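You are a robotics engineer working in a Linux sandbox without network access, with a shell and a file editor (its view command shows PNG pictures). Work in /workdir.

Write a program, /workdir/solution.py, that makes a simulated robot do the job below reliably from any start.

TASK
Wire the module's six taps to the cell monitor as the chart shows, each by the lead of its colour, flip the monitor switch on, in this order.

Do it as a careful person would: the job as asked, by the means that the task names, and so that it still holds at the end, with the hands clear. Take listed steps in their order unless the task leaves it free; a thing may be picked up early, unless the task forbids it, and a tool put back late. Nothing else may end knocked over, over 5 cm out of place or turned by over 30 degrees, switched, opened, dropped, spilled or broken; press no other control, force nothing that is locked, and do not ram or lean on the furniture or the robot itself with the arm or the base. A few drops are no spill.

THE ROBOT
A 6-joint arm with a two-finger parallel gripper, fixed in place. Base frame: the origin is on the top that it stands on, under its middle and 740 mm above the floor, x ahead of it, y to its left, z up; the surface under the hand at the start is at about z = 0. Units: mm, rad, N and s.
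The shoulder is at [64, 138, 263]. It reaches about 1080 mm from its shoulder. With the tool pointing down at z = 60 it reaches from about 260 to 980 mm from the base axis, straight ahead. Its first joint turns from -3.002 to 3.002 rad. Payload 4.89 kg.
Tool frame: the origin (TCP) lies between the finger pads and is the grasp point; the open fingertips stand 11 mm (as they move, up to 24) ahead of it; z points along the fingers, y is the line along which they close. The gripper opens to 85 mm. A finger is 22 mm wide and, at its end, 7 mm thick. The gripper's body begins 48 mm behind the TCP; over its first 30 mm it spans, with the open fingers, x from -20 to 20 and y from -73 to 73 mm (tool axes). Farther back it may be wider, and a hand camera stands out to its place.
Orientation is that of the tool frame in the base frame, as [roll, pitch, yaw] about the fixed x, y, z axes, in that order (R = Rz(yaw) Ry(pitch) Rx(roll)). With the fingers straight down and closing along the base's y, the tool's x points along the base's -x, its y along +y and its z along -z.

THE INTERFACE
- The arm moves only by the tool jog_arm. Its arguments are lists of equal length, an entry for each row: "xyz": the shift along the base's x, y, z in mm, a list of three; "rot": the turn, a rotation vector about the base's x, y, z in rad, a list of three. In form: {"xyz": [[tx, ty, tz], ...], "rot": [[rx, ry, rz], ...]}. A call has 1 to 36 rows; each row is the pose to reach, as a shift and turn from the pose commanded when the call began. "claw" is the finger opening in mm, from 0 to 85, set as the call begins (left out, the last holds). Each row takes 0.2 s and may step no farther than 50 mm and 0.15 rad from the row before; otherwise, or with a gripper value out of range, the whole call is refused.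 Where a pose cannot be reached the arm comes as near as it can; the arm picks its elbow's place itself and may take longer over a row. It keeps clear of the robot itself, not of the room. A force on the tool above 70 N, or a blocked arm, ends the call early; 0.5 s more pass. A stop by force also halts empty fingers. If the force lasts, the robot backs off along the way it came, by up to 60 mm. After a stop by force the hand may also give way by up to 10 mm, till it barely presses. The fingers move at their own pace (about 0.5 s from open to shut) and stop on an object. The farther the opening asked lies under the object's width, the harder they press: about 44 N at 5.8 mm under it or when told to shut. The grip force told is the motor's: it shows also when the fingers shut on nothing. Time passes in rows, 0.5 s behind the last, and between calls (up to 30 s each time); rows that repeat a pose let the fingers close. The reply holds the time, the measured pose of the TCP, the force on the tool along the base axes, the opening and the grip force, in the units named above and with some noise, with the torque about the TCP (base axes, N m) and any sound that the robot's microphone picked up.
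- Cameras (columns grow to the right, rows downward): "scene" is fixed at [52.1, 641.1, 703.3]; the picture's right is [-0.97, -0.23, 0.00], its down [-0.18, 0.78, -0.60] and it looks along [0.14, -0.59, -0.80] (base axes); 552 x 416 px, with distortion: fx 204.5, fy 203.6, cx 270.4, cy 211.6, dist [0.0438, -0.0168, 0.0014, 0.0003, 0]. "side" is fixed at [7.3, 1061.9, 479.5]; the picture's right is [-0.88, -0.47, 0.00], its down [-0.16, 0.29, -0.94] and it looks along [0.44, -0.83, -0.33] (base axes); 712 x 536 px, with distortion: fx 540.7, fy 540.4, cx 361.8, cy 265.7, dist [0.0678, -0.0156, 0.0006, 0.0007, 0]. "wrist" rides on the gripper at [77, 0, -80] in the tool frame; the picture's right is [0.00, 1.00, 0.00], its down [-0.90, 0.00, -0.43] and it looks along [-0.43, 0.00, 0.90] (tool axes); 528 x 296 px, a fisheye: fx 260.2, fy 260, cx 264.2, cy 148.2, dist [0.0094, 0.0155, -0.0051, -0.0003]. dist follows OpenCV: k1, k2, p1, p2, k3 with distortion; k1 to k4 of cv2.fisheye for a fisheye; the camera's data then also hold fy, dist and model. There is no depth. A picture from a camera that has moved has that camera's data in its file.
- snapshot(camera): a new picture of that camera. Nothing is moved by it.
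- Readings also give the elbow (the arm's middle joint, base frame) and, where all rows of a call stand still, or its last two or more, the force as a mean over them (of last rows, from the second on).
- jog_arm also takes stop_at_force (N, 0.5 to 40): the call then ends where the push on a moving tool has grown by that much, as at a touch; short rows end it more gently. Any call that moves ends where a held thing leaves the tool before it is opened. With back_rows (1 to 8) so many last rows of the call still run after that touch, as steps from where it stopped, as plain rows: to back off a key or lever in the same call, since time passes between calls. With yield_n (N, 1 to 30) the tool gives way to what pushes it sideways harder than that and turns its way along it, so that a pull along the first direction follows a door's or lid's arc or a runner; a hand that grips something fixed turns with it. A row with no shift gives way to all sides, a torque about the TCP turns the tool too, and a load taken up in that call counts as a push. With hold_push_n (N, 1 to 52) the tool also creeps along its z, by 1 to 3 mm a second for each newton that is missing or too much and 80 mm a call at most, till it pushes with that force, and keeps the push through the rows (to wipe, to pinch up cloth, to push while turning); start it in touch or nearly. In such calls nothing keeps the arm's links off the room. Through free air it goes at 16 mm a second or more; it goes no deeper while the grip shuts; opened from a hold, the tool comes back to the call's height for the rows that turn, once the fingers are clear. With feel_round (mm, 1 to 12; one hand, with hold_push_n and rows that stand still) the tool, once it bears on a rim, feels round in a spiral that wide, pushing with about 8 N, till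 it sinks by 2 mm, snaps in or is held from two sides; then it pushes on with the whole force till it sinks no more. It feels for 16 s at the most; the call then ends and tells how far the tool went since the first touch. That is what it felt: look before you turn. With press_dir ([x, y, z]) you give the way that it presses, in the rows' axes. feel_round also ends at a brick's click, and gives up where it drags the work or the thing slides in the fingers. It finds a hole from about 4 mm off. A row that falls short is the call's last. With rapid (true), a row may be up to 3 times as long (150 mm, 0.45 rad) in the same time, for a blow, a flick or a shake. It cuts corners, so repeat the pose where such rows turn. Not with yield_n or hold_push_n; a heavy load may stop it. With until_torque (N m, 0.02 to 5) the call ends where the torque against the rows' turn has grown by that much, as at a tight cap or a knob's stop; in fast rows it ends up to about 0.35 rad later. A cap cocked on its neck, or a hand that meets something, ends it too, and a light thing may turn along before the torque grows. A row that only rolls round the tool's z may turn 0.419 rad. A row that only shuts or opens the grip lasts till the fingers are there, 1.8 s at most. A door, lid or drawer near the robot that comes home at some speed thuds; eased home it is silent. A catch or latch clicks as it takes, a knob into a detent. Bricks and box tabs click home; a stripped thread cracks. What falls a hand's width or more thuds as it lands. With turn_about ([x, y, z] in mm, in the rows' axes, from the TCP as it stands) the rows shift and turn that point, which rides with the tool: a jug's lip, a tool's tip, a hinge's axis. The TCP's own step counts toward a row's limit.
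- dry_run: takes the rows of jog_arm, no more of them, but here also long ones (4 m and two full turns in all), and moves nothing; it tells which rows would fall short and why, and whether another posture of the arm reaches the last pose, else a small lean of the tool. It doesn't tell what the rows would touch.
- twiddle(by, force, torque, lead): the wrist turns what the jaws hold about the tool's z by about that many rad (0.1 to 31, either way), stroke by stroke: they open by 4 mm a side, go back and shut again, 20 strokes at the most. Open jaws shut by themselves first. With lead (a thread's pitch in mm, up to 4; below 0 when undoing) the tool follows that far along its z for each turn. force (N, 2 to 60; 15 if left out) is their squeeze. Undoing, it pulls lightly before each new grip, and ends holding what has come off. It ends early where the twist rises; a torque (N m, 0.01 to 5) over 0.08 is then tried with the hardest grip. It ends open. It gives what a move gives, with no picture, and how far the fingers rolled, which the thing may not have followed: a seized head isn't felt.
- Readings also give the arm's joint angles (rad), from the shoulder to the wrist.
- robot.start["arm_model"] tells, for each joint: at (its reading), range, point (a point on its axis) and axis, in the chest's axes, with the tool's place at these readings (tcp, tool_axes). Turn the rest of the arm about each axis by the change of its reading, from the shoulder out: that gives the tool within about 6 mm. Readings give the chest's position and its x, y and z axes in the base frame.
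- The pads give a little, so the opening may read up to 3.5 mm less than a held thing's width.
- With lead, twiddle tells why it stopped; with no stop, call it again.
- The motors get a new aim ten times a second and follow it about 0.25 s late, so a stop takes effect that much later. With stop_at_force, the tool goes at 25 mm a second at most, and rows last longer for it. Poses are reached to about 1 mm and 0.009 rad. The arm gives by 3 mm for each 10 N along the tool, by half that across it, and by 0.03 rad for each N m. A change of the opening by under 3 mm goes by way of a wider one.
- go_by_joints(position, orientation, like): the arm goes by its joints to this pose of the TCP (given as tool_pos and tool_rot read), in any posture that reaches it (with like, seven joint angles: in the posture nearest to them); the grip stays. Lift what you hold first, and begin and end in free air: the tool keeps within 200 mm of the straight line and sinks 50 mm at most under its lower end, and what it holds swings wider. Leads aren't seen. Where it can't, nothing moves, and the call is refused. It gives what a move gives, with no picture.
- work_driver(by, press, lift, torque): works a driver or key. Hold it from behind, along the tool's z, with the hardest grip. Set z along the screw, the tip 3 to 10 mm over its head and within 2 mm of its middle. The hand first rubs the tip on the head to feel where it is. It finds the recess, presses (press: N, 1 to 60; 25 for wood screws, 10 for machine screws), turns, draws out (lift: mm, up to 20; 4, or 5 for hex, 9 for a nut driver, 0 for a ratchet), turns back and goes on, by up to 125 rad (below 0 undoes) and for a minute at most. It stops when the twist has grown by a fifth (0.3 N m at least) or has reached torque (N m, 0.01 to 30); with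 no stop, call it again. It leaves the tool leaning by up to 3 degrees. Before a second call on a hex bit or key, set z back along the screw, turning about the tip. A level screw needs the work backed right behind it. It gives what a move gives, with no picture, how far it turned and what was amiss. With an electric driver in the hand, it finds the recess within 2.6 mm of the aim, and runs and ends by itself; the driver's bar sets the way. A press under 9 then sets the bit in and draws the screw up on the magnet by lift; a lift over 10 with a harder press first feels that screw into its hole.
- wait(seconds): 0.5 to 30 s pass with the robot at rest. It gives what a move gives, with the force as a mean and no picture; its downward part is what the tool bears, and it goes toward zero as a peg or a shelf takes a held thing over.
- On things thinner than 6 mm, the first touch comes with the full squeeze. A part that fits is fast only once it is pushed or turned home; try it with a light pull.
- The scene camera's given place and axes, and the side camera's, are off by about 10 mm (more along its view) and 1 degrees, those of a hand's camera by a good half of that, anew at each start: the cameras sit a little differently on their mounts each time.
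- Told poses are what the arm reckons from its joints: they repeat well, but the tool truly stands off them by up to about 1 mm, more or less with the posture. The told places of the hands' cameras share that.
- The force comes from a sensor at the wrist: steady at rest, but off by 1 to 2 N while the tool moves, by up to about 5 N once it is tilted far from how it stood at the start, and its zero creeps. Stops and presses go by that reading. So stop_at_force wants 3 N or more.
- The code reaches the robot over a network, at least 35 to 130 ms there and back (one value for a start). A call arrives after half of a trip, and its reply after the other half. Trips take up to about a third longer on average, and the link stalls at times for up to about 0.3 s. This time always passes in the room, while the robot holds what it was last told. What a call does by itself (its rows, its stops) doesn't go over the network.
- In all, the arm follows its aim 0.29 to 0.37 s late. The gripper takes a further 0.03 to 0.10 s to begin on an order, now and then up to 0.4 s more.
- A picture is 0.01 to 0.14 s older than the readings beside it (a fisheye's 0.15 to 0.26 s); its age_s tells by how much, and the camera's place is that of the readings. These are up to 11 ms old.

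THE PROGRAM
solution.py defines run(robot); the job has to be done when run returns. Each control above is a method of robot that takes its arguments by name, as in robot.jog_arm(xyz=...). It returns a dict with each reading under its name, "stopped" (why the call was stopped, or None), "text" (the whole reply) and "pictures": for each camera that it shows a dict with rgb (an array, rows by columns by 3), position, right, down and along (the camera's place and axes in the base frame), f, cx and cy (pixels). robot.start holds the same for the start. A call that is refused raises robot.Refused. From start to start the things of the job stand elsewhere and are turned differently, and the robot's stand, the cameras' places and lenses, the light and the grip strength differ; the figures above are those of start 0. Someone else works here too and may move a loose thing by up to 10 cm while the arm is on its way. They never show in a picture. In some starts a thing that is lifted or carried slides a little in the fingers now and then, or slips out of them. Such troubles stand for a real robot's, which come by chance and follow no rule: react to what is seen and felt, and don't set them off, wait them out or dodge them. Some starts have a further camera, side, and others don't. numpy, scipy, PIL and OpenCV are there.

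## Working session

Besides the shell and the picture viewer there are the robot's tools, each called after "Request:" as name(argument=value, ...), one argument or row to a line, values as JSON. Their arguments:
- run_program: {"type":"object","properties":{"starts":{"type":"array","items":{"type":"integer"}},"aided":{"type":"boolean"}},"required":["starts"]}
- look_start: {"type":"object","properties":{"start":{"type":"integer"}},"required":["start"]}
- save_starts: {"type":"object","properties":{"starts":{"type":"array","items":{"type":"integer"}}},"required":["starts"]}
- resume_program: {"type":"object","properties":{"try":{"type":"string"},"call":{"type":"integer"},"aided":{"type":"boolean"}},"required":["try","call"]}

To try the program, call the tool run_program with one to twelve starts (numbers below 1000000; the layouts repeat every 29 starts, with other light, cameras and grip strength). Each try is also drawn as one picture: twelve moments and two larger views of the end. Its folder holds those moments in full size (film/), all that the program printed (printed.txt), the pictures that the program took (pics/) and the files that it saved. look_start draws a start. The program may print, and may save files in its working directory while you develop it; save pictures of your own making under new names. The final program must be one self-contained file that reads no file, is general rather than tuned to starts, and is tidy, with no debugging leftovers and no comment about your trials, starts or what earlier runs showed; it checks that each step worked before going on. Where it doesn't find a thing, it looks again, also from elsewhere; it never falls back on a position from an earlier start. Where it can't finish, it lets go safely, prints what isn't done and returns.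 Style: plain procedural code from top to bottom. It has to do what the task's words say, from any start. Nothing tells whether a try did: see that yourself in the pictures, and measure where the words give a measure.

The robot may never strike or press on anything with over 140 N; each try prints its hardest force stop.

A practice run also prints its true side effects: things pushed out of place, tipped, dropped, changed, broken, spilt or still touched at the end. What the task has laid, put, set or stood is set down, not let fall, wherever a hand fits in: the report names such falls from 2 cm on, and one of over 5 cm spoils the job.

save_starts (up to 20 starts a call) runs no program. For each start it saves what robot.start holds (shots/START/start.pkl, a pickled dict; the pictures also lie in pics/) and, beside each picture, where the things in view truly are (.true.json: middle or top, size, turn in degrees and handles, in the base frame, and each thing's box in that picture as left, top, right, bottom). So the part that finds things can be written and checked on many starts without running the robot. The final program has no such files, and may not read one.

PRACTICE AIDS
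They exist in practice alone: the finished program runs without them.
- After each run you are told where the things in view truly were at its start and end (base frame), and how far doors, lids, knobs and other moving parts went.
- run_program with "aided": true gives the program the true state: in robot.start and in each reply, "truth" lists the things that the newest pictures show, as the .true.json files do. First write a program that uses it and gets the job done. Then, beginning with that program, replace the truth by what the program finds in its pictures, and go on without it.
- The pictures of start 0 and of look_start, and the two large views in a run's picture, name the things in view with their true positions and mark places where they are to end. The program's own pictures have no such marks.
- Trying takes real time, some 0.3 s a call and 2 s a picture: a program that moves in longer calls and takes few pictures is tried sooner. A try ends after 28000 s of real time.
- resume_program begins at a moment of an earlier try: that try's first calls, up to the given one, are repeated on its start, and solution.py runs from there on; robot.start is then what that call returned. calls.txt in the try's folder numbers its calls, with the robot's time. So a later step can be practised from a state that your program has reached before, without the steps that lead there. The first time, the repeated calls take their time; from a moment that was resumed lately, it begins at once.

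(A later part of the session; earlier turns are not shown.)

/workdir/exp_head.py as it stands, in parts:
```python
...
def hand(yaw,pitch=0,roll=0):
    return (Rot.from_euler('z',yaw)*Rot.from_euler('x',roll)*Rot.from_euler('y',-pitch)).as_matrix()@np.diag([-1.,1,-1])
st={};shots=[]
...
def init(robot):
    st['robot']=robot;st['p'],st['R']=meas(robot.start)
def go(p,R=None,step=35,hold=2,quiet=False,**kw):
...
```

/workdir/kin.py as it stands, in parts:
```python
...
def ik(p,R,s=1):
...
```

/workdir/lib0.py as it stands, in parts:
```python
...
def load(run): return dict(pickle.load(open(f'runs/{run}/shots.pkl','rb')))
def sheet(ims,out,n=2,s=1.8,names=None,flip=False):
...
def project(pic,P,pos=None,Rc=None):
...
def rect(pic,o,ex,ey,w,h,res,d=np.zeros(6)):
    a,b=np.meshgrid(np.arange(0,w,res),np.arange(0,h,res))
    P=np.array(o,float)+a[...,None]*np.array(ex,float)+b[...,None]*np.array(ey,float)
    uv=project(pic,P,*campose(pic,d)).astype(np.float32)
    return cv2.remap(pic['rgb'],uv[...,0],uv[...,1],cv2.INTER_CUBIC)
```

View /workdir/pics/a.png

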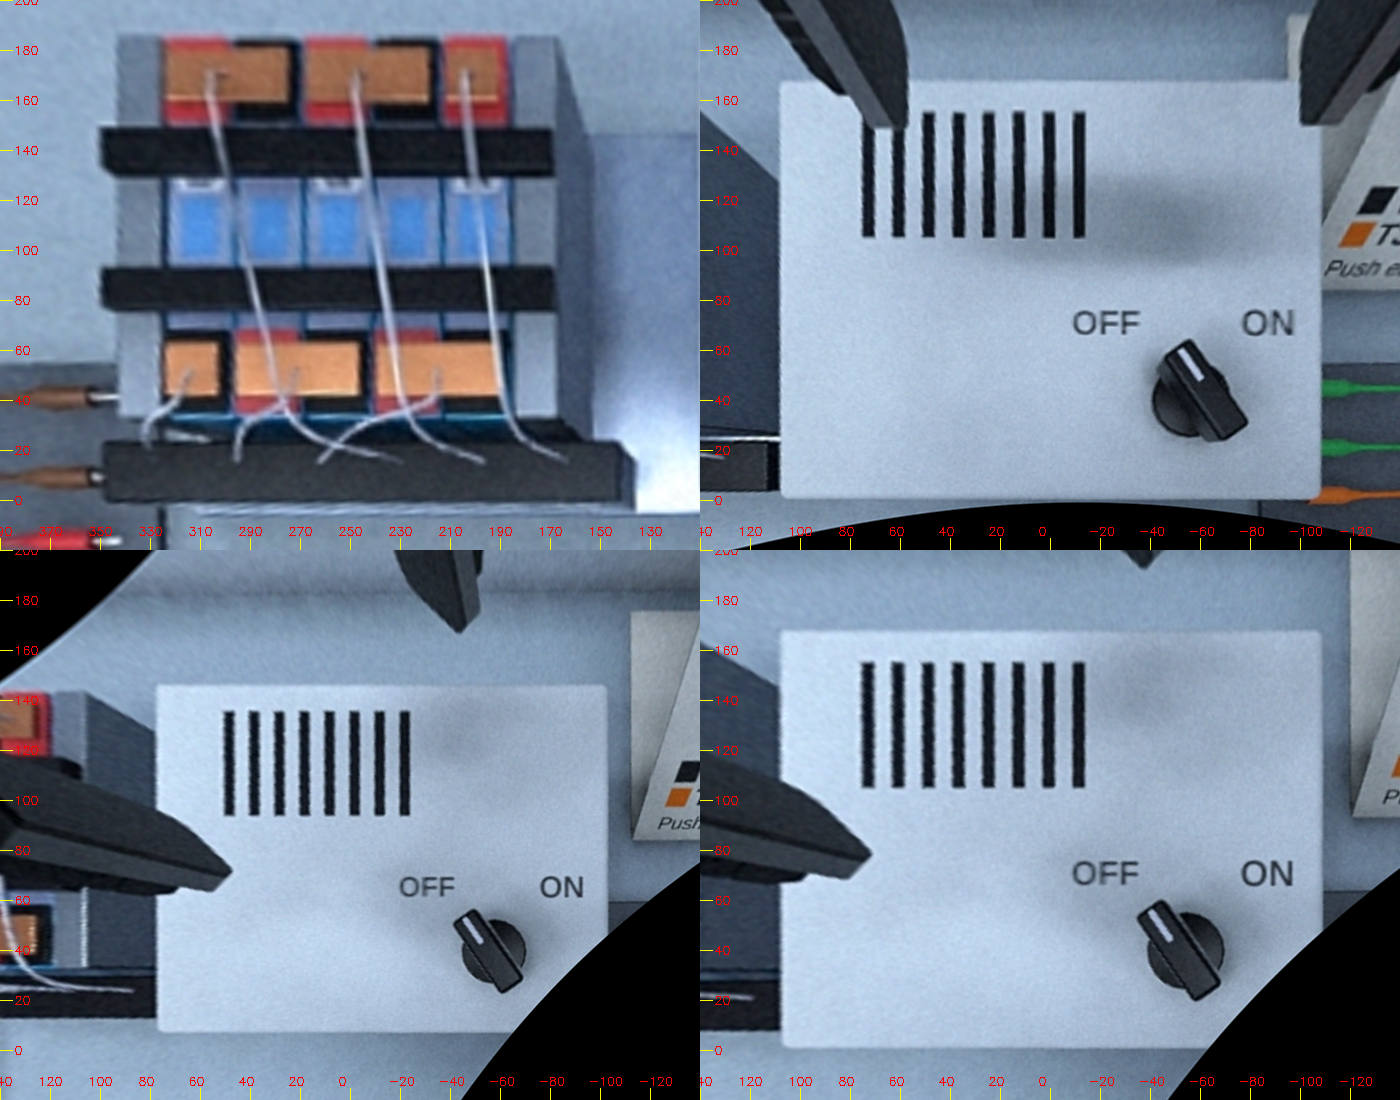

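```bash
cd /workdir && cat fit2.py; python3 fit2.py | cut -c1-170 | awk 'NR%6==0' | head -50; python3 -c "
import pickle
b=pickle.load(open('bound.pkl','rb'));print(len(b),b[0])"; ls runs/006_start0 runs/004_start0
```

```text
from kin import *
import cv2
np.set_printoptions(suppress=True,precision=2,linewidth=200)
B=pickle.load(open('bound.pkl','rb'))
def seg(p,a,b):
    t=np.clip((p-a)@(b-a)/((b-a)@(b-a)),0,1);return np.linalg.norm(p-a-t*(b-a))
rows=[]
for row,p,R,why in B:
    q,rad,h,W,e,l,u=ik(p,R)
    S=np.array([60,0,263.]);E=S+425*(e*np.sin(q[1])+np.array([0,0,np.cos(q[1])]))
    w1=W-100*u-127*l
    cam=p+R@[77,0,-80]
    d=dict(w1=np.hypot(rad,h),Wup=seg(W,S+138*l,E+138*l),flup=seg(p-142*R[:,2],S+138*l,E+138*l),camup=seg(cam,S+138*l,E+138*l),camfore=seg(cam,E+7*l,w1),w1up=seg(W-100*u,S+138*l,E+138*l),camcol=seg(cam,np.array([60,0,100.]),S))
    rows.append((row,d,q,p,cam,why))
for row,d,q,p,cam,why in sorted(rows,key=lambda r:r[1]['w1']):
    if row and d['w1']>161: print(row,' '.join(f'{k} {v:.0f}' for k,v in d.items()),q[[0,1,3,4,5,6]],p.round(),cam.round())
for k in rows[0][1]: print(k,min(r[1][k] for r in rows if r[0]==0),np.sort([r[1][k] for r in rows])[:12].round())
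4 w1 182 Wup 233 flup 182 camup 109 camfore 215 w1up 168 camcol 166 [ 0.11 -1.16  2.7   1.85  1.97  0.89] [219.  57. 263.] [149. 136. 296.]
5 w1 188 Wup 266 flup 237 camup 177 camfore 225 w1up 173 camcol 225 [-1.65 -0.24  2.69  2.31  1.75  0.66] [ 133. -223.  125.] [ 198. -177.  203.]
5 w1 198 Wup 261 flup 216 camup 178 camfore 239 w1up 182 camcol 216 [-1.73 -0.24  2.66  2.    1.94  1.33] [  81. -164.  136.] [ 178. -181.  186.]
5 w1 206 Wup 255 flup 189 camup 100 camfore 190 w1up 189 camcol 141 [-1.08 -0.87  2.64  1.78  1.64 -0.22] [240. -89. 221.] [194. -27. 301.]
4 w1 216 Wup 253 flup 181 camup 101 camfore 234 w1up 198 camcol 184 [-0.81 -1.16  2.61  1.62  1.82  0.95] [210. -48. 265.] [229.  48. 319.]
4 w1 227 Wup 262 flup 184 camup 198 camfore 240 w1up 208 camcol 214 [-0.64 -1.13  2.58  1.59  1.46 -2.26] [265.  48. 266.] [255. -29. 344.]
5 w1 233 Wup 268 flup 189 camup 152 camfore 270 w1up 213 camcol 248 [-0.91 -0.99  2.57  1.58  1.57  1.3 ] [250. -26. 251.] [296.  35. 331.]
4 w1 246 Wup 266 flup 179 camup 87 camfore 212 w1up 223 camcol 167 [-0.74 -1.13  2.54  1.41  1.57  0.11] [227.  29. 267.] [176.  87. 347.]
4 w1 251 Wup 280 flup 198 camup 159 camfore 187 w1up 228 camcol 151 [-0.42 -1.02  2.52  1.51  1.57 -1.28] [233.  69. 270.] [183.  11. 350.]
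4 w1 262 Wup 253 flup 170 camup 195 camfore 299 w1up 236 camcol 307 [-0.29 -0.7   2.49  1.09  1.1   1.27] [172. 221. 272.] [229. 235. 366.]
4 w1 272 Wup 283 flup 195 camup 113 camfore 209 w1up 244 camcol 153 [-0.61 -0.81  2.47  1.3   1.34 -1.03] [245. 102. 266.] [186.  43. 338.]
4 w1 278 Wup 293 flup 205 camup 114 camfore 211 w1up 250 camcol 184 [-0.85 -0.8   2.45  1.33  1.45 -0.18] [253.  29. 269.] [204.  49. 366.]
4 w1 290 Wup 305 flup 217 camup 144 camfore 242 w1up 259 camcol 234 [ 0.23 -0.72  2.42  1.33  1.45  0.49] [135. 185. 272.] [ 96. 203. 375.]
4 w1 308 Wup 306 flup 217 camup 127 camfore 214 w1up 273 camcol 198 [ 0.38 -0.51  2.37  1.14  1.28 -0.54] [ 68. 222. 281.] [ 85. 163. 374.]
4 w1 318 Wup 321 flup 231 camup 155 camfore 234 w1up 280 camcol 245 [-0.69 -0.48  2.35  1.19  1.37  0.24] [260.  70. 278.] [256.  76. 389.]
4 w1 340 Wup 391 flup 364 camup 382 camfore 270 w1up 296 camcol 414 [ 1.38 -0.38  2.29  1.99  1.8   2.1 ] [ 45. 341. 302.] [-30. 390. 368.]
4 w1 351 Wup 403 flup 392 camup 394 camfore 198 w1up 303 camcol 390 [ 0.65 -0.35  2.26  2.14  1.57 -1.59] [280. 337. 322.] [313. 265. 400.]
4 w1 360 Wup 386 flup 329 camup 248 camfore 226 w1up 310 camcol 280 [ 0.89 -0.29  2.23  1.54  1.18 -1.12] [ 41. 334. 282.] [106. 266. 339.]
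4 w1 366 Wup 408 flup 376 camup 365 camfore 197 w1up 314 camcol 361 [ 0.69 -0.33  2.21  1.88  1.57 -1.58] [232. 317. 303.] [282. 258. 383.]
4 w1 371 Wup 412 flup 383 camup 423 camfore 288 w1up 316 camcol 460 [ 0.82 -0.29  2.2   1.91  1.57  2.42] [198. 345. 298.] [201. 422. 378.]
4 w1 375 Wup 410 flup 369 camup 372 camfore 236 w1up 319 camcol 382 [ 0.68 -0.34  2.19  1.76  1.38 -2.04] [191. 337. 308.] [275. 298. 370.]
4 w1 377 Wup 391 flup 331 camup 285 camfore 275 w1up 320 camcol 371 [ 0.88 -0.28  2.19  1.4   1.11  0.69] [ 23. 336. 306.] [ 12. 335. 416.]
4 w1 380 Wup 404 flup 348 camup 314 camfore 197 w1up 322 camcol 311 [ 1.19 -0.29  2.18  1.57  1.54 -1.47] [ 30. 305. 287.] [109. 291. 363.]
4 w1 383 Wup 417 flup 380 camup 315 camfore 174 w1up 324 camcol 317 [ 0.92 -0.28  2.17  1.79  1.66 -0.75] [171. 332. 300.] [178. 266. 389.]
4 w1 386 Wup 422 flup 393 camup 381 camfore 279 w1up 326 camcol 430 [ 1.23 -0.29  2.16  1.87  1.57  1.55] [ 51. 377. 314.] [-23. 401. 394.]
4 w1 388 Wup 405 flup 344 camup 357 camfore 303 w1up 327 camcol 418 [ 0.98 -0.28  2.15  1.47  1.33  2.07] [ 43. 319. 298.] [ 43. 404. 369.]
4 w1 391 Wup 425 flup 398 camup 406 camfore 285 w1up 329 camcol 451 [ 1.07 -0.28  2.15  1.87  1.57  1.82] [116. 379. 314.] [ 61. 432. 394.]
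4 w1 397 Wup 417 flup 375 camup 353 camfore 292 w1up 332 camcol 438 [-1.86 -0.21  2.13  1.56  1.    0.96] [ 230. -365.  319.] [ 241. -362.  429.]
4 w1 435 Wup 449 flup 422 camup 347 camfore 199 w1up 353 camcol 371 [-1.89 -0.17  2.02  1.75  1.44 -0.67] [ 100. -412.  323.] [  61. -344.  402.]
camup 183.99931213950867 [86. 87. 87. 88. 90. 90. 91. 91. 94. 95. 96. 96.]
389 (0, array([304.01317035,  93.48885112,  20.        ]), array([[-9.62668143e-01, -2.23906534e-01,  1.52104932e-01],
       [-2.70684404e-01,  7.96306268e-01, -5.40949425e-01],
       [ 1.38777878e-17, -5.61927211e-01, -8.27186683e-01]]), 'ok')
runs/004_start0:
calls.txt
film
film.png
pics
printed.txt
shots.pkl
solution.py

runs/006_start0:
calls.txt
dry.pkl
film
film.png
pics
printed.txt
solution.py
```

```bash
cd /workdir && sed -n '/def run/,$p' runs/006_start0/solution.py | head -40; python3 - <<'EOF'
from lib0 import *
import pickle
d=pickle.load(open('runs/006_start0/dry.pkl','rb'))
k=0
for x in d:
    t=[a for a in x if isinstance(a,str)] if not isinstance(x,dict) else [x]
    if 'short' in str(t) and k<2: print(t);k+=1
ims=[]
for s,k in ((17,'scene'),(1,'scene'),(3,'side'),(4,'side')):
    pic=pickle.load(open(f'shots/{s}/start.pkl','rb'))['pictures'][k];im=pic['rgb'].copy()
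    for x,y in ((-120,-120),):
        for z in range(103,1000,50):
            cv2.circle(im,tuple(int(a) for a in project(pic,[x,y,z])),2,(255,255,0),-1)
    for x in (-150,130):
        for y in (-150,150): cv2.circle(im,tuple(int(a) for a in project(pic,[x,y,103])),2,(255,0,0),-1)
    ims.append(cv2.resize(im,(552,416)))
sheet(ims,'pics/a.png',2,1.2)
EOF
```

```text
def run(robot):
    p0=np.array(robot.start['tool_pos'],float);R0=Rot.from_euler('xyz',robot.start['tool_rot'])
    print(ik(p0,R0.as_matrix())[0],robot.start['joint angles'])
    robot.jog_arm(xyz=[[0,0,0]]*4,rot=[[0,0,0]]*4,claw=22)
    rng=np.random.default_rng(0);out=[]
    while len(out)<500:
        a=rng.uniform(-2,1.9);r=rng.uniform(130,310)
        xy=np.array([60+r*np.cos(a),r*np.sin(a)])
        yaw=rng.uniform(-np.pi,np.pi);pitch=rng.uniform(-.7,.7)*rng.integers(2);roll=rng.uniform(-.6,.6)*rng.integers(2)
        R=hand(yaw,pitch,roll)
        far=np.r_[60+430*np.cos(a),430*np.sin(a),330]
        top=np.r_[xy,260];low=np.r_[xy,20]
        ks=[ik(p,R) for p in (far,top,low)]
        if any(k is None for k in ks) or max(abs(k[0][6]) for k in ks)>2.6: continue
        h=np.arctan2(-R[1,0],-R[0,0])
        mid=np.r_[60+430*np.cos(a/2),430*np.sin(a/2),380]
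        yy=ks[0][0][0]-ks[0][0][6]
        Rm=hand(yy/2)
        rows=[(mid,Rm),(far,hand(yy)),(far,R),(top,R),(low,R)]
        r=robot.dry_run(xyz=[list(p-p0) for p,_ in rows],rot=[list((Rot.from_matrix(Q)*R0.inv()).as_rotvec()) for _,Q in rows])
        out.append((xy,yaw,pitch,roll,r['text']))
    pickle.dump(out,open('dry.pkl','wb'))
["would fall short: row 4, 5 (row 4: the arm would meet the robot's body; short by 254.0 mm and 0.0 rad; no clear posture reaches the last pose from here)"]
["would fall short: row 5 (row 5: the arm would meet the robot's body; short by 230.0 mm and 0.0 rad; another posture of the arm reaches the last pose)"]
```

View /workdir/pics/a.png

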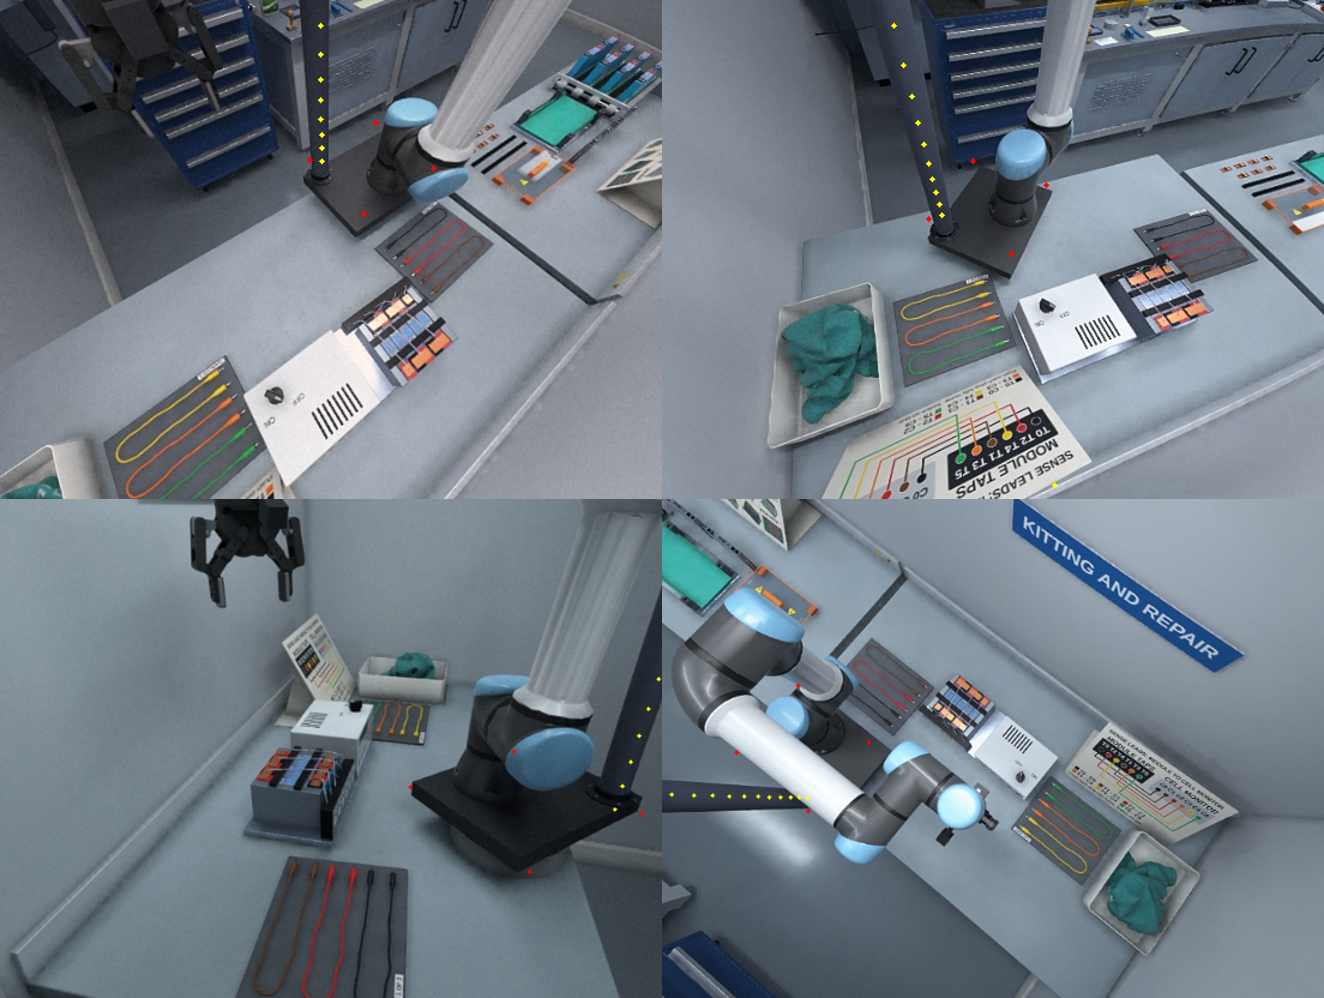

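```bash
cd /workdir && python3 - <<'EOF'
from lib0 import *
import pickle
from scipy.optimize import least_squares
P=lambda s,k:pickle.load(open(f'shots/{s}/start.pkl','rb'))['pictures'][k]
obs=[(P(17,'scene'),np.array([318,178])/1.2),(P(1,'scene'),np.array([945-662,232])/1.2),(P(3,'side'),np.array([612,797-499])/1.2*[712/552,536/416])]
print(least_squares(lambda x:np.concatenate([project(p,x)-u for p,u in obs]),[-100,-130,100]).x)
obs=[(P(17,'scene'),np.array([358,232])/1.2),(P(1,'scene'),np.array([1014-662,273])/1.2),(P(3,'side'),np.array([412,780-499])/1.2*[712/552,536/416])]
print(least_squares(lambda x:np.concatenate([project(p,x)-u for p,u in obs]),[100,-130,100]).x)
ims=[]
for s,k,o,yaw in ((11,'ov0.0',[0,150],0),(2,'ov0.0',[0,50],0),(1,'ov-0.7',[35,35],-np.pi/4),(18,'ov-0.7',[0,0],-np.pi/4)):
    pic=load(f'012_start{s}')[k]['pictures']['wrist'];im=cv2.resize(pic['rgb'],None,fx=1.5,fy=1.5)
    R=Rot.from_euler('z',yaw).as_matrix()
    def pt(p): return tuple(int(a*1.5) for a in project(pic,R@p+np.r_[o,0]))
    for y in (-150,-200,-300,-400):
        for z in (0,100,200): cv2.circle(im,pt([445+z*.4,y,z]),3,(255,0,255),-1)
    ims.append(im)
ims2=[]
for s,k,o,yaw in ((3,'side',[177,-177],np.pi/4),(0,'side',[0,0],0)):
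    pic=P(s,k);im=pic['rgb'].copy();R=Rot.from_euler('z',yaw).as_matrix()
    for y in (-150,-200,-300,-400):
        for z in (0,100,200): cv2.circle(im,tuple(int(a) for a in project(pic,R@[445+z*.4,y,z]+np.r_[o,0])),2,(255,0,255),-1)
    ims.append(cv2.resize(im[80:302,150:546],(792,444))[::-1,::-1])
sheet(ims,'pics/a.png',2,1,flip=True)
EOF
```

```text
[ -84.82074927 -169.55733886   94.17171202]
[232.36928873 -48.83747613 -34.72745795]
```

View /workdir/pics/a.png

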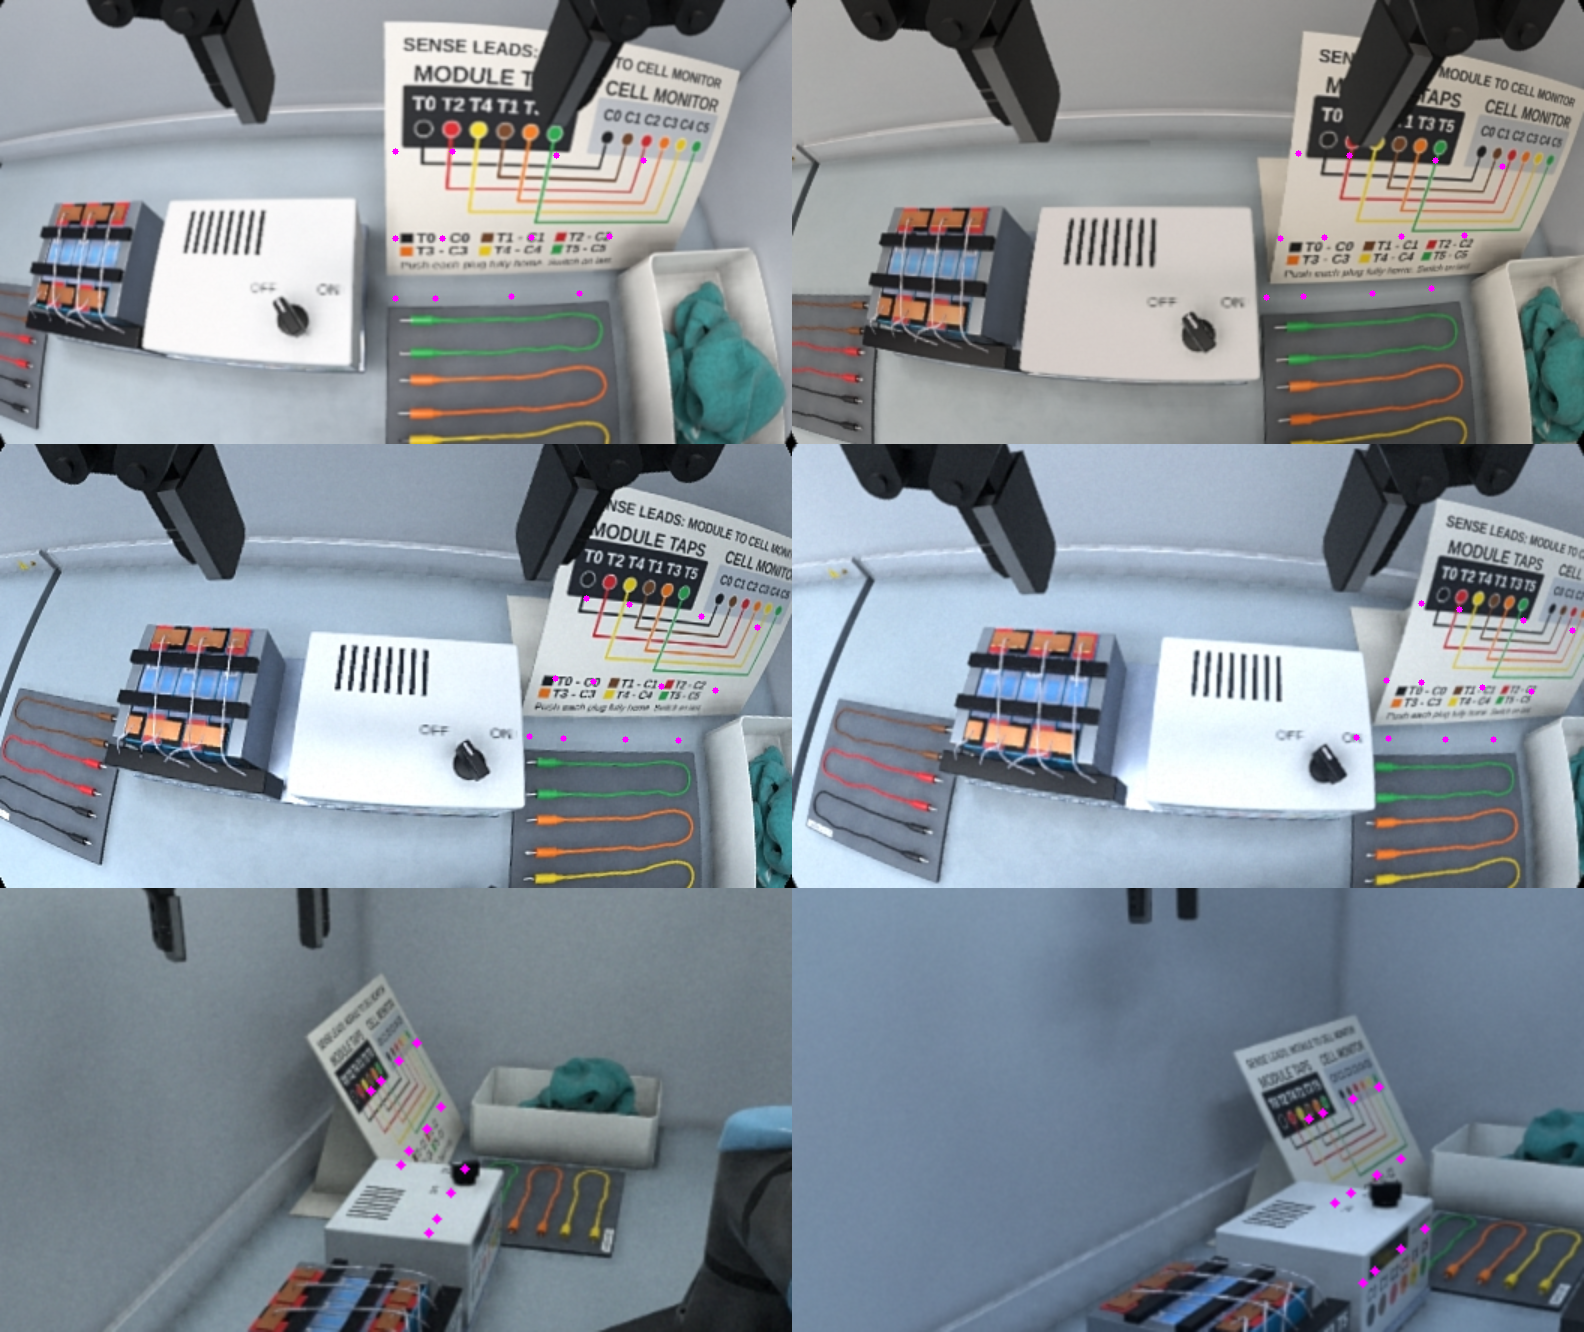

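```bash
cd /workdir && cp exp_head.py solution.py && sed -n '/^def ik/,/return np.array(\[q1/p' kin.py >> solution.py && cat >> solution.py <<'EOF'
def run(robot):
    init(robot);go([400,-200,250],hand(-.6),claw=22,quiet=True)
    p0,R0=st['p'],Rot.from_matrix(st['R']);rng=np.random.default_rng(1);out=[]
    while len(out)<130:
        r=rng.uniform(200,480);z=rng.choice([33,80,150,220])
        yaw=rng.uniform(-3,3);pitch=rng.uniform(-.6,.6)*rng.integers(2);roll=rng.uniform(-.2,.2)
        p=np.array([60+r,0,z]);k=ik(p,hand(yaw,pitch,roll))
        if k is None or np.hypot(k[1],k[2])<160 or abs(k[0][6])>2.8 or k[0][1]<-.6: continue
        def at(q1,p=p,yaw=yaw,pitch=pitch,roll=roll):
            a=q1-k[0][0];return Rot.from_euler('z',a).apply(p-[60,0,0])+[60,0,0],hand(yaw+a,pitch,roll)
        yy=k[0][0]-k[0][6]
        rows=[(np.array([400,-200,250.]),hand((-.6+yy-1.2-k[0][0])/2)),at(-1.2,np.array([500,0,250.]),yy,0,0),at(-1.2,np.array([500,0,250.])),at(-1.2)]+[at(q) for q in -1.55-.025*np.arange(32)]
        t=robot.dry_run(xyz=[list(a-p0) for a,_ in rows],rot=[list((Rot.from_matrix(Q)*R0.inv()).as_rotvec()) for _,Q in rows])['text']
        out.append((rows,t))
    pickle.dump(out,open('dry.pkl','wb'))
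EOF
```

```text
(no output)
```

Request:
run_program(
  starts=[1],
  aided=true,
)

```text
start 1: the program ran to its end; ended at 25 s after 131 calls; force stops 0; side effects: none; picture: runs/013_start1/film.png
truly, at the start (base frame, mm): black lead middle [608.0, 274.0, 10.0]; black plug middle [497.0, 192.0, 14.0], turned 135.0 degrees; black plug middle [525.0, 164.0, 14.0], turned 135.0 degrees; brown lead middle [710.0, 172.0, 10.0]; brown plug middle [598.0, 90.0, 14.0], turned 135.0 degrees; brown plug middle [626.0, 61.0, 14.0], turned 135.0 degrees; red lead middle [659.0, 223.0, 10.0]; red plug middle [548.0, 141.0, 14.0], turned 135.0 degrees; red plug middle [576.0, 112.0, 14.0], turned 135.0 degrees; orange lead middle [36.0, -405.0, 10.0]; orange plug middle [119.0, -294.0, 14.0], turned -45.0 degrees; orange plug middle [147.0, -322.0, 14.0], turned -45.0 degrees; yellow lead middle [-15.0, -354.0, 10.0]; yellow plug middle [68.0, -243.0, 14.0], turned -45.0 degrees; yellow plug middle [96.0, -272.0, 14.0], turned -45.0 degrees; green lead middle [87.0, -456.0, 10.0]
truly, at the end (base frame, mm): black lead middle [608.0, 274.0, 10.0]; black plug middle [497.0, 192.0, 14.0], turned 135.0 degrees; black plug middle [525.0, 164.0, 14.0], turned 135.0 degrees; brown lead middle [710.0, 172.0, 10.0]; brown plug middle [598.0, 90.0, 14.0], turned 135.0 degrees; brown plug middle [626.0, 61.0, 14.0], turned 135.0 degrees; red lead middle [659.0, 223.0, 10.0]; red plug middle [548.0, 141.0, 14.0], turned 135.0 degrees; red plug middle [576.0, 112.0, 14.0], turned 135.0 degrees; orange lead middle [36.0, -405.0, 10.0]; orange plug middle [119.0, -294.0, 14.0], turned -45.0 degrees; orange plug middle [147.0, -322.0, 14.0], turned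 -45.0 degrees; yellow lead middle [-15.0, -354.0, 10.0]; yellow plug middle [68.0, -243.0, 14.0], turned -45.0 degrees; yellow plug middle [96.0, -272.0, 14.0], turned -45.0 degrees; green lead middle [87.0, -456.0, 10.0]
```

```bash
cd /workdir && python3 - <<'EOF'
from kin import *
import re
from scipy.optimize import least_squares
np.set_printoptions(suppress=True,precision=2,linewidth=200)
D=pickle.load(open('runs/013_start1/dry.pkl','rb'));L=[]
for rows,t in D:
    m=re.search(r'row (\d+)',t);n=int(m.group(1)) if m else 37
    if n<=4: print('early',t[:130]);continue
    q,rad,h,W,e,l,u=ik(*rows[n-2]);L.append((rad,h,q[0],q[1],q[4],q[5],(W-[60,0,0])@e))
L=np.array(sorted(L));print(L[::3])
EOF
```

```text
early would fall short: row 2, 3, 4, 5, 6, 7, 8, 9, 10, 11, 12, 13, 14, 15, 16, 17, 18, 19, 20, 21, 22, 23, 24, 25, 26, 27, 28, 29, 30, 
[[109.61 166.03  -2.33  -0.58   2.3    1.75 206.99]
 [128.25 192.91  -1.8   -0.56   2.07   1.59 228.09]
 [138.96 160.71  -2.08  -0.45   2.37   1.92 237.09]
 [156.6  133.98  -1.98  -0.3    2.28   1.54 256.45]
 [163.69 122.82  -1.95  -0.24   2.43   1.4  263.66]
 [170.02 177.76  -1.92  -0.38   2.33   1.65 268.56]
 [172.95  20.31  -1.7    0.28   2.88   1.43 272.18]
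 [181.3  112.2   -1.93  -0.14   2.61   1.65 280.35]
 [185.03  72.94  -1.93   0.03   2.5    1.53 283.38]
 [187.54   8.56  -1.85   0.35   3.06   1.48 287.51]
 [191.47  18.56  -1.85   0.31   2.91   1.59 291.21]
 [201.43  55.29  -1.85   0.14   2.79   1.68 301.41]
 [206.18 136.58  -1.9   -0.15   2.29   1.54 305.82]
 [213.99 121.56  -1.88  -0.08   2.1    2.06 308.06]
 [220.98 212.26  -1.88  -0.28   1.71   1.81 313.75]
 [227.27  65.28  -1.85   0.15   2.22   1.23 315.68]
 [228.65 195.36  -1.87  -0.23   2.18   1.68 328.63]
 [233.93 197.46  -1.85  -0.22   1.9    1.16 330.64]
 [237.36 189.38  -1.85  -0.19   2.26   1.45 337.1 ]
 [242.91  67.17  -1.85   0.17   2.57   1.7  342.19]
 [249.6  181.04  -1.85  -0.14   1.98   2.13 346.5 ]
 [254.29 160.18  -1.85  -0.09   2.37   2.1  354.12]
 [262.58 123.71  -1.85   0.03   2.48   1.44 362.53]
 [268.88  22.06  -1.9    0.37   2.72   1.64 368.08]
 [271.99 120.29  -1.88   0.06   2.54   1.59 371.67]
 [276.78  54.77  -1.9    0.27   2.51   1.17 374.86]
 [280.13 120.26  -1.88   0.08   2.54   1.56 379.81]
 [283.46 125.38  -1.88   0.07   2.21   1.15 380.81]
 [286.17  14.34  -1.9    0.41   2.78   1.4  385.96]
 [294.1  100.36  -1.9    0.16   2.65   1.91 393.28]
 [298.33  72.21  -1.92   0.25   2.45   1.6  396.92]
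 [305.93 209.49  -1.9   -0.05   2.03   1.54 405.14]
 [309.29  51.18  -1.7    0.33   2.73   1.43 409.16]
 [317.87 196.43  -1.7   -0.     1.86   2.01 412.52]
 [329.36 182.8   -1.98   0.05   2.37   1.67 428.51]
 [332.8  209.23  -1.98   0.01   1.9    1.82 429.65]
 [338.69 215.8   -2.     0.02   1.84   1.69 434.42]
 [350.34  50.34  -1.57   0.39   2.54   1.95 449.89]
 [352.1  204.04  -2.     0.07   2.05   1.37 451.46]
 [355.49 201.26  -2.     0.08   2.15   1.58 455.47]
 [360.97  14.31  -1.9    0.5    2.7    1.58 460.94]
 [387.11  68.78  -1.9    0.4    2.41   1.65 486.33]
 [400.18 133.87  -1.95   0.29   2.01   1.21 494.78]]
```

```bash
cd /workdir && python3 - <<'EOF'
from kin import *
import re
np.set_printoptions(suppress=True,precision=2,linewidth=200)
D=pickle.load(open('runs/013_start1/dry.pkl','rb'));L=[]
for rows,t in D:
    m=re.search(r'row (\d+)',t);n=int(m.group(1)) if m else 37
    if n<=4: continue
    q,rad,h,W,e,l,u=ik(*rows[n-2])
    if q[0]>-1.82: print(q,round(rad),round(h),rows[n-2][0],re.findall(r'\d+',t.split('(')[0])[:6],t[t.index('('):][:110])
EOF
```

```text
[-1.7  -0.    0.    2.19  1.86  2.01  2.1 ] 318 196 [  46.45 -343.04  220.  ] ['12', '21', '22', '23', '24', '25'] (row 12: the arm would meet the robot's body; short by 5.0 mm and 3.944 rad; no clear posture reaches the last
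[-1.8  -0.56  0.    2.57  2.07  1.59  1.92] 128 193 [ 130.66 -264.75  220.  ] ['16', '17', '18', '19', '20', '21'] (row 16: joint 6 at its end (1 is at the shoulder); short by 3.0 mm and 1.257 rad; no clear posture reaches th
[-1.68  0.32  0.    2.7   2.98  1.56  2.04] 183 15 [ 168.37 -288.29   33.  ] ['11', '12', '13', '14', '15', '16'] (row 11: joint 6 at its end (1 is at the shoulder); short by 2.0 mm and 1.187 rad; no clear posture reaches th
[-1.57  0.39  0.    2.25  2.54  1.95  2.18] 350 50 [ 102.76 -428.73   80.  ] ['7', '8', '9', '10', '11', '12'] (row 7: joint 6 at its end (1 is at the shoulder); short by 4.0 mm and 1.065 rad; no clear posture reaches the
[-1.2   0.32  0.    2.73  2.9   1.86  1.79] 171 14 [ 207.53 -197.66   33.  ] ['5', '6', '7', '8', '9', '10'] (row 5: the arm would meet the robot's body; short by 29.0 mm and 0.122 rad; no clear posture reaches the last
[-1.7   0.33  0.    2.36  2.73  1.43  2.04] 309 51 [ 172.14 -439.55   80.  ] ['12', '13', '14', '15', '16', '17'] (row 12: joint 6 at its end (1 is at the shoulder); short by 3.0 mm and 1.134 rad; no clear posture reaches th
[-1.65  0.27  0.    2.11  2.27  1.91  2.1 ] 384 125 [  77.16 -459.97  150.  ] ['10', '11', '12', '13', '14', '15'] (row 10: joint 6 at its end (1 is at the shoulder); short by 3.0 mm and 1.169 rad; no clear posture reaches th
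[-1.7   0.28  0.    2.72  2.88  1.43  1.08] 173 20 [ 194.25 -261.93   33.  ] ['12', '13', '14', '15', '16', '17'] (row 12: the arm would meet the robot's body; short by 9.0 mm and 0.035 rad; no clear posture reaches the last
[-1.55 -0.22  0.    2.67  2.57  1.65  2.17] 158 114 [ 179.85 -284.19  150.  ] ['6', '7', '8', '9', '10', '11'] (row 6: joint 6 at its end (1 is at the shoulder); short by 2.0 mm and 1.012 rad; no clear posture reaches the
[-1.2   0.28  0.    2.68  2.7   1.81 -0.95] 189 23 [ 213.42 -181.19   33.  ] ['5', '6', '7', '8', '9', '10'] (row 5: the arm would meet the robot's body; short by 10.0 mm and 0.052 rad; no clear posture reaches the last
[-1.2   0.18  0.    2.2   2.33  1.5   2.46] 346 133 [ 356.64 -349.16  150.  ] ['5', '6', '7', '8', '9', '10'] (row 5: joint 6 at its end (1 is at the shoulder); short by 20.0 mm and 0.716 rad; no clear posture reaches th
[-1.2  -0.57  0.    2.53  1.81  1.46  2.21] 133 209 [ 280.82 -125.41  220.  ] ['5', '6', '7', '8', '9', '10'] (row 5: joint 6 at its end (1 is at the shoulder); short by 15.0 mm and 0.995 rad; no clear posture reaches th
```

```bash
cd /workdir && python3 - <<'EOF'
from lib0 import *
import pickle
P=lambda s,k:pickle.load(open(f'shots/{s}/start.pkl','rb'))['pictures'][k]
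ims=[]
for s,k in ((17,'scene'),(1,'scene'),(3,'scene'),(17,'side'),(0,'scene'),(3,'side')):
    im=rect(P(s,k),[250,250,96],[0,-1,0],[-1,0,0],550,450,1.2).copy()
    for x in range(-200,251,50):
        for y in range(-300,251,50): cv2.circle(im,(int((250-y)/1.2),int((250-x)/1.2)),3 if x==0 or y==0 else 1,(255,255,0),-1)
    ims.append(im)
sheet(ims,'pics/a.png',3,1)
EOF
```

```text
(no output)
```

View /workdir/pics/a.png

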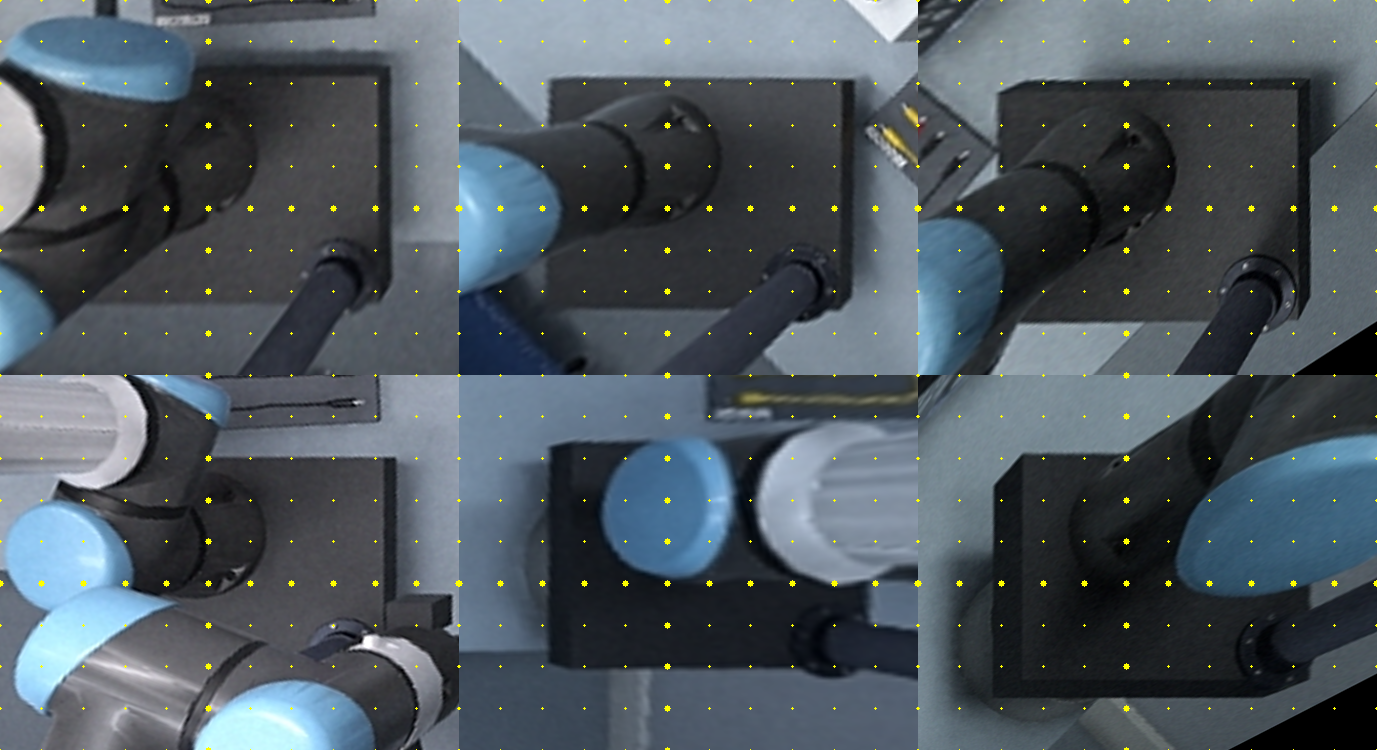

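```bash
cd /workdir && sed -n '/^def run/,$p' runs/007_start0/solution.py | tail -22; grep -v SNAP runs/007_start0/printed.txt | sed -E 's/err \[([^]]*)\] \[[^]]*\]/e[\1]/; s/ T \[[^]]*\]//; s/stopped in row/STOP/' | cut -c1-135 | sed -n 1,48p
```

```text
    go(st['p']-[0,0,11.5],step=5)
    snap('pre')
    go(st['p'],claw=0,hold=3);snap('grip')
    go(st['p']+[0,0,70],step=15);snap('lift')
    psi=-0.0105;R=hand(psi);n=np.array([np.cos(psi),np.sin(psi),0]);t=np.array([-n[1],n[0],0]);up=np.array([0,0,1.])
    H=np.array([345.76,335.57,50.])+up*19.5-22*n
    go(H-30*n+[0,0,35],R,step=20);snap('high')
    settle(H-19*n,R);snap('front')
    base=st['p'].copy()
    for k in range(1,15):
        r=go(base+n*(2+1.5*k))
        if abs(r['mean force'][0])>30: break
    snap('in')
    for j in range(k-1,-1,-1): go(base+n*(2+1.5*j))
    go(base);snap('out')
    for off in ([1,0],[-1,0],[0,1],[0,-1],[2,0],[-2,0],[0,2],[0,-2]):
        print('OFF',off)
        o=off[0]*t+off[1]*up
        go(base+o,quiet=True)
        go(base+o+12*n,step=1,stop_at_force=10)
        go(base+o,quiet=True)
    snap('end')
-> [300. 400. 200.] e[-0.1  0.1  0.1] F [0.05, 0.31, 0.07] gap 23.6 0.0  
-> [220. 437.  70.] e[0.3 0.4 0.6] F [0.09, 0.11, 0.16] gap 23.6 0.1  
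-> [220. 437.  45.] e[ 0.2 -0.3  0.6] F [0.08, 0.07, 0.19] gap 23.6 0.0  
settled [-0.2  0.7  0.5] [-7.98  5.62 -6.82]
-> [219.8 437.7  33.5] e[0.3 0.1 0.7] F [0.13, -0.18, 0.38] gap 23.6 0.0  
-> [219.8 437.7  33.5] e[0.3 0.1 0.8] F [0.13, -0.19, 0.56] gap 11.6 43.7  
-> [219.8 437.7 103.5] e[ 0.1 -0.2  0.5] F [-0.13, -0.49, -0.02] gap 11.6 43.2  
-> [293.76 336.12 104.5 ] e[ 0.14 -0.32  0.  ] F [-0.1, -0.06, -0.22] gap 11.6 43.5  
-> [304.76 336.    69.5 ] e[-0.16 -0.2   0.2 ] F [0.06, -0.18, -0.04] gap 11.6 43.3  
settled [0.94 0.1  0.  ] [-1.57  2.02  1.91]
-> [308.59 336.26  69.1 ] e[-0.29 -0.36  0.4 ] F [-2.39, -0.02, 0.64] gap 11.6 43.9  
-> [310.09 336.25  69.1 ] e[-1.49 -0.35  0.5 ] F [-6.23, -1.18, 1.61] gap 11.6 43.9  
-> [311.59 336.23  69.1 ] e[-2.49 -0.03  0.7 ] F [-9.3, -2.12, 2.69] gap 11.6 44.0  
-> [313.09 336.22  69.1 ] e[-3.69 -0.32  0.5 ] F [-13.25, -0.42, 5.04] gap 11.6 43.8  
-> [314.59 336.2   69.1 ] e[-0.29 -1.    0.6 ] F [-3.44, -1.37, 0.81] gap 11.6 43.4  
-> [316.09 336.19  69.1 ] e[-1.09 -0.89  0.4 ] F [-4.16, -1.54, 0.98] gap 11.6 43.5  
-> [317.59 336.17  69.1 ] e[-1.49 -0.97  0.5 ] F [-7.08, -1.9, 1.85] gap 11.6 43.4  
-> [319.09 336.15  69.1 ] e[-2.49 -0.95  0.5 ] F [-8.72, -1.83, 2.08] gap 11.6 43.9  
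-> [320.59 336.14  69.1 ] e[-3.39 -0.84  0.7 ] F [-10.7, -2.28, 2.8] gap 11.6 43.4  
-> [322.09 336.12  69.1 ] e[-2.49 -0.52  0.5 ] F [-9.82, -3.09, 2.69] gap 11.6 43.4  
-> [323.59 336.11  69.1 ] e[-2.69 -0.81  0.8 ] F [-9.51, -2.82, 2.1] gap 11.6 43.5  ['heard: snap']
-> [325.09 336.09  69.1 ] e[-3.49 -0.89  0.7 ] F [-11.43, -2.81, 2.56] gap 11.6 44.2  
-> [326.59 336.08  69.1 ] e[-4.79 -0.88  0.8 ] F [-15.94, -2.93, 4.08] gap 11.6 43.4  
-> [328.09 336.06  69.1 ] e[-6.19 -0.86  0.6 ] F [-19.33, -3.97, 7.03] gap 11.6 44.1  
-> [326.59 336.08  69.1 ] e[-4.69 -0.88  0.6 ] F [-16.01, -3.12, 3.98] gap 11.6 43.6  
-> [325.09 336.09  69.1 ] e[-3.29 -0.89  0.5 ] F [-13.1, -2.47, 2.94] gap 11.6 43.7  
-> [323.59 336.11  69.1 ] e[-1.89 -1.01  0.4 ] F [-7.9, -1.6, 1.11] gap 11.6 44.3  
-> [322.09 336.12  69.1 ] e[-0.49 -0.92  0.3 ] F [-4.12, -3.8, 0.58] gap 11.6 43.7  
-> [320.59 336.14  69.1 ] e[ 0.91 -0.94  0.2 ] F [1.59, -2.44, -0.9] gap 11.6 43.7  
-> [319.09 336.15  69.1 ] e[ 2.41 -0.95 -0.1 ] F [5.15, -1.57, -1.59] gap 11.6 44.3  
-> [317.59 336.17  69.1 ] e[ 3.81 -0.77 -0.2 ] F [8.9, -3.63, -2.11] gap 11.6 43.7  
-> [316.09 336.19  69.1 ] e[ 3.41 -0.79 -0.1 ] F [10.07, -2.58, -2.5] gap 11.6 44.3  
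-> [314.59 336.2   69.1 ] e[ 3.91 -0.8  -0.3 ] F [10.35, -3.18, -2.07] gap 11.6 43.4  
-> [313.09 336.22  69.1 ] e[ 1.41 -0.82  0.1 ] F [4.39, -2.94, -0.59] gap 11.6 43.7  
-> [311.59 336.23  69.1 ] e[ 1.41 -0.73 -0.  ] F [2.97, -1.89, -0.62] gap 11.6 43.8  
-> [310.09 336.25  69.1 ] e[ 0.41 -0.75 -0.  ] F [0.39, -2.68, 0.45] gap 11.6 43.2  ['heard: pop']
-> [308.59 336.26  69.1 ] e[ 0.41 -0.16 -0.  ] F [-0.55, -0.82, -0.1] gap 11.6 43.8  
-> [307.09 336.28  69.1 ] e[ 0.31 -0.48 -0.1 ] F [0.16, -0.12, -0.01] gap 11.6 44.0  
-> [305.09 336.3   69.1 ] e[ 0.01 -0.1  -0.5 ] F [0.04, -0.17, -0.2] gap 11.6 44.0  
OFF [1, 0]
-> [317.1  337.18  69.1 ] e[-7.7  -0.98 -0.1 ] F [-1.4, -1.4, 0.5] gap 11.6 44.2 STOP 9: the force on the tool changed by as much as wa
OFF [-1, 0]
-> [317.08 335.18  69.1 ] e[-1.38  0.02 -0.1 ] F [-5.96, -2.33, 1.64] gap 11.6 43.5  
OFF [0, 1]
-> [317.09 336.18  70.1 ] e[-7.59  0.12 -0.7 ] F [-0.5, -1.6, -0.5] gap 11.6 43.2 STOP 9: the force on the tool changed by as much as w
OFF [0, -1]
-> [317.09 336.18  68.1 ] e[-8.19 -0.08  1.  ] F [-1.1, -1.3, 1.1] gap 11.6 43.3 STOP 9: the force on the tool changed by as much as wa
OFF [2, 0]
```

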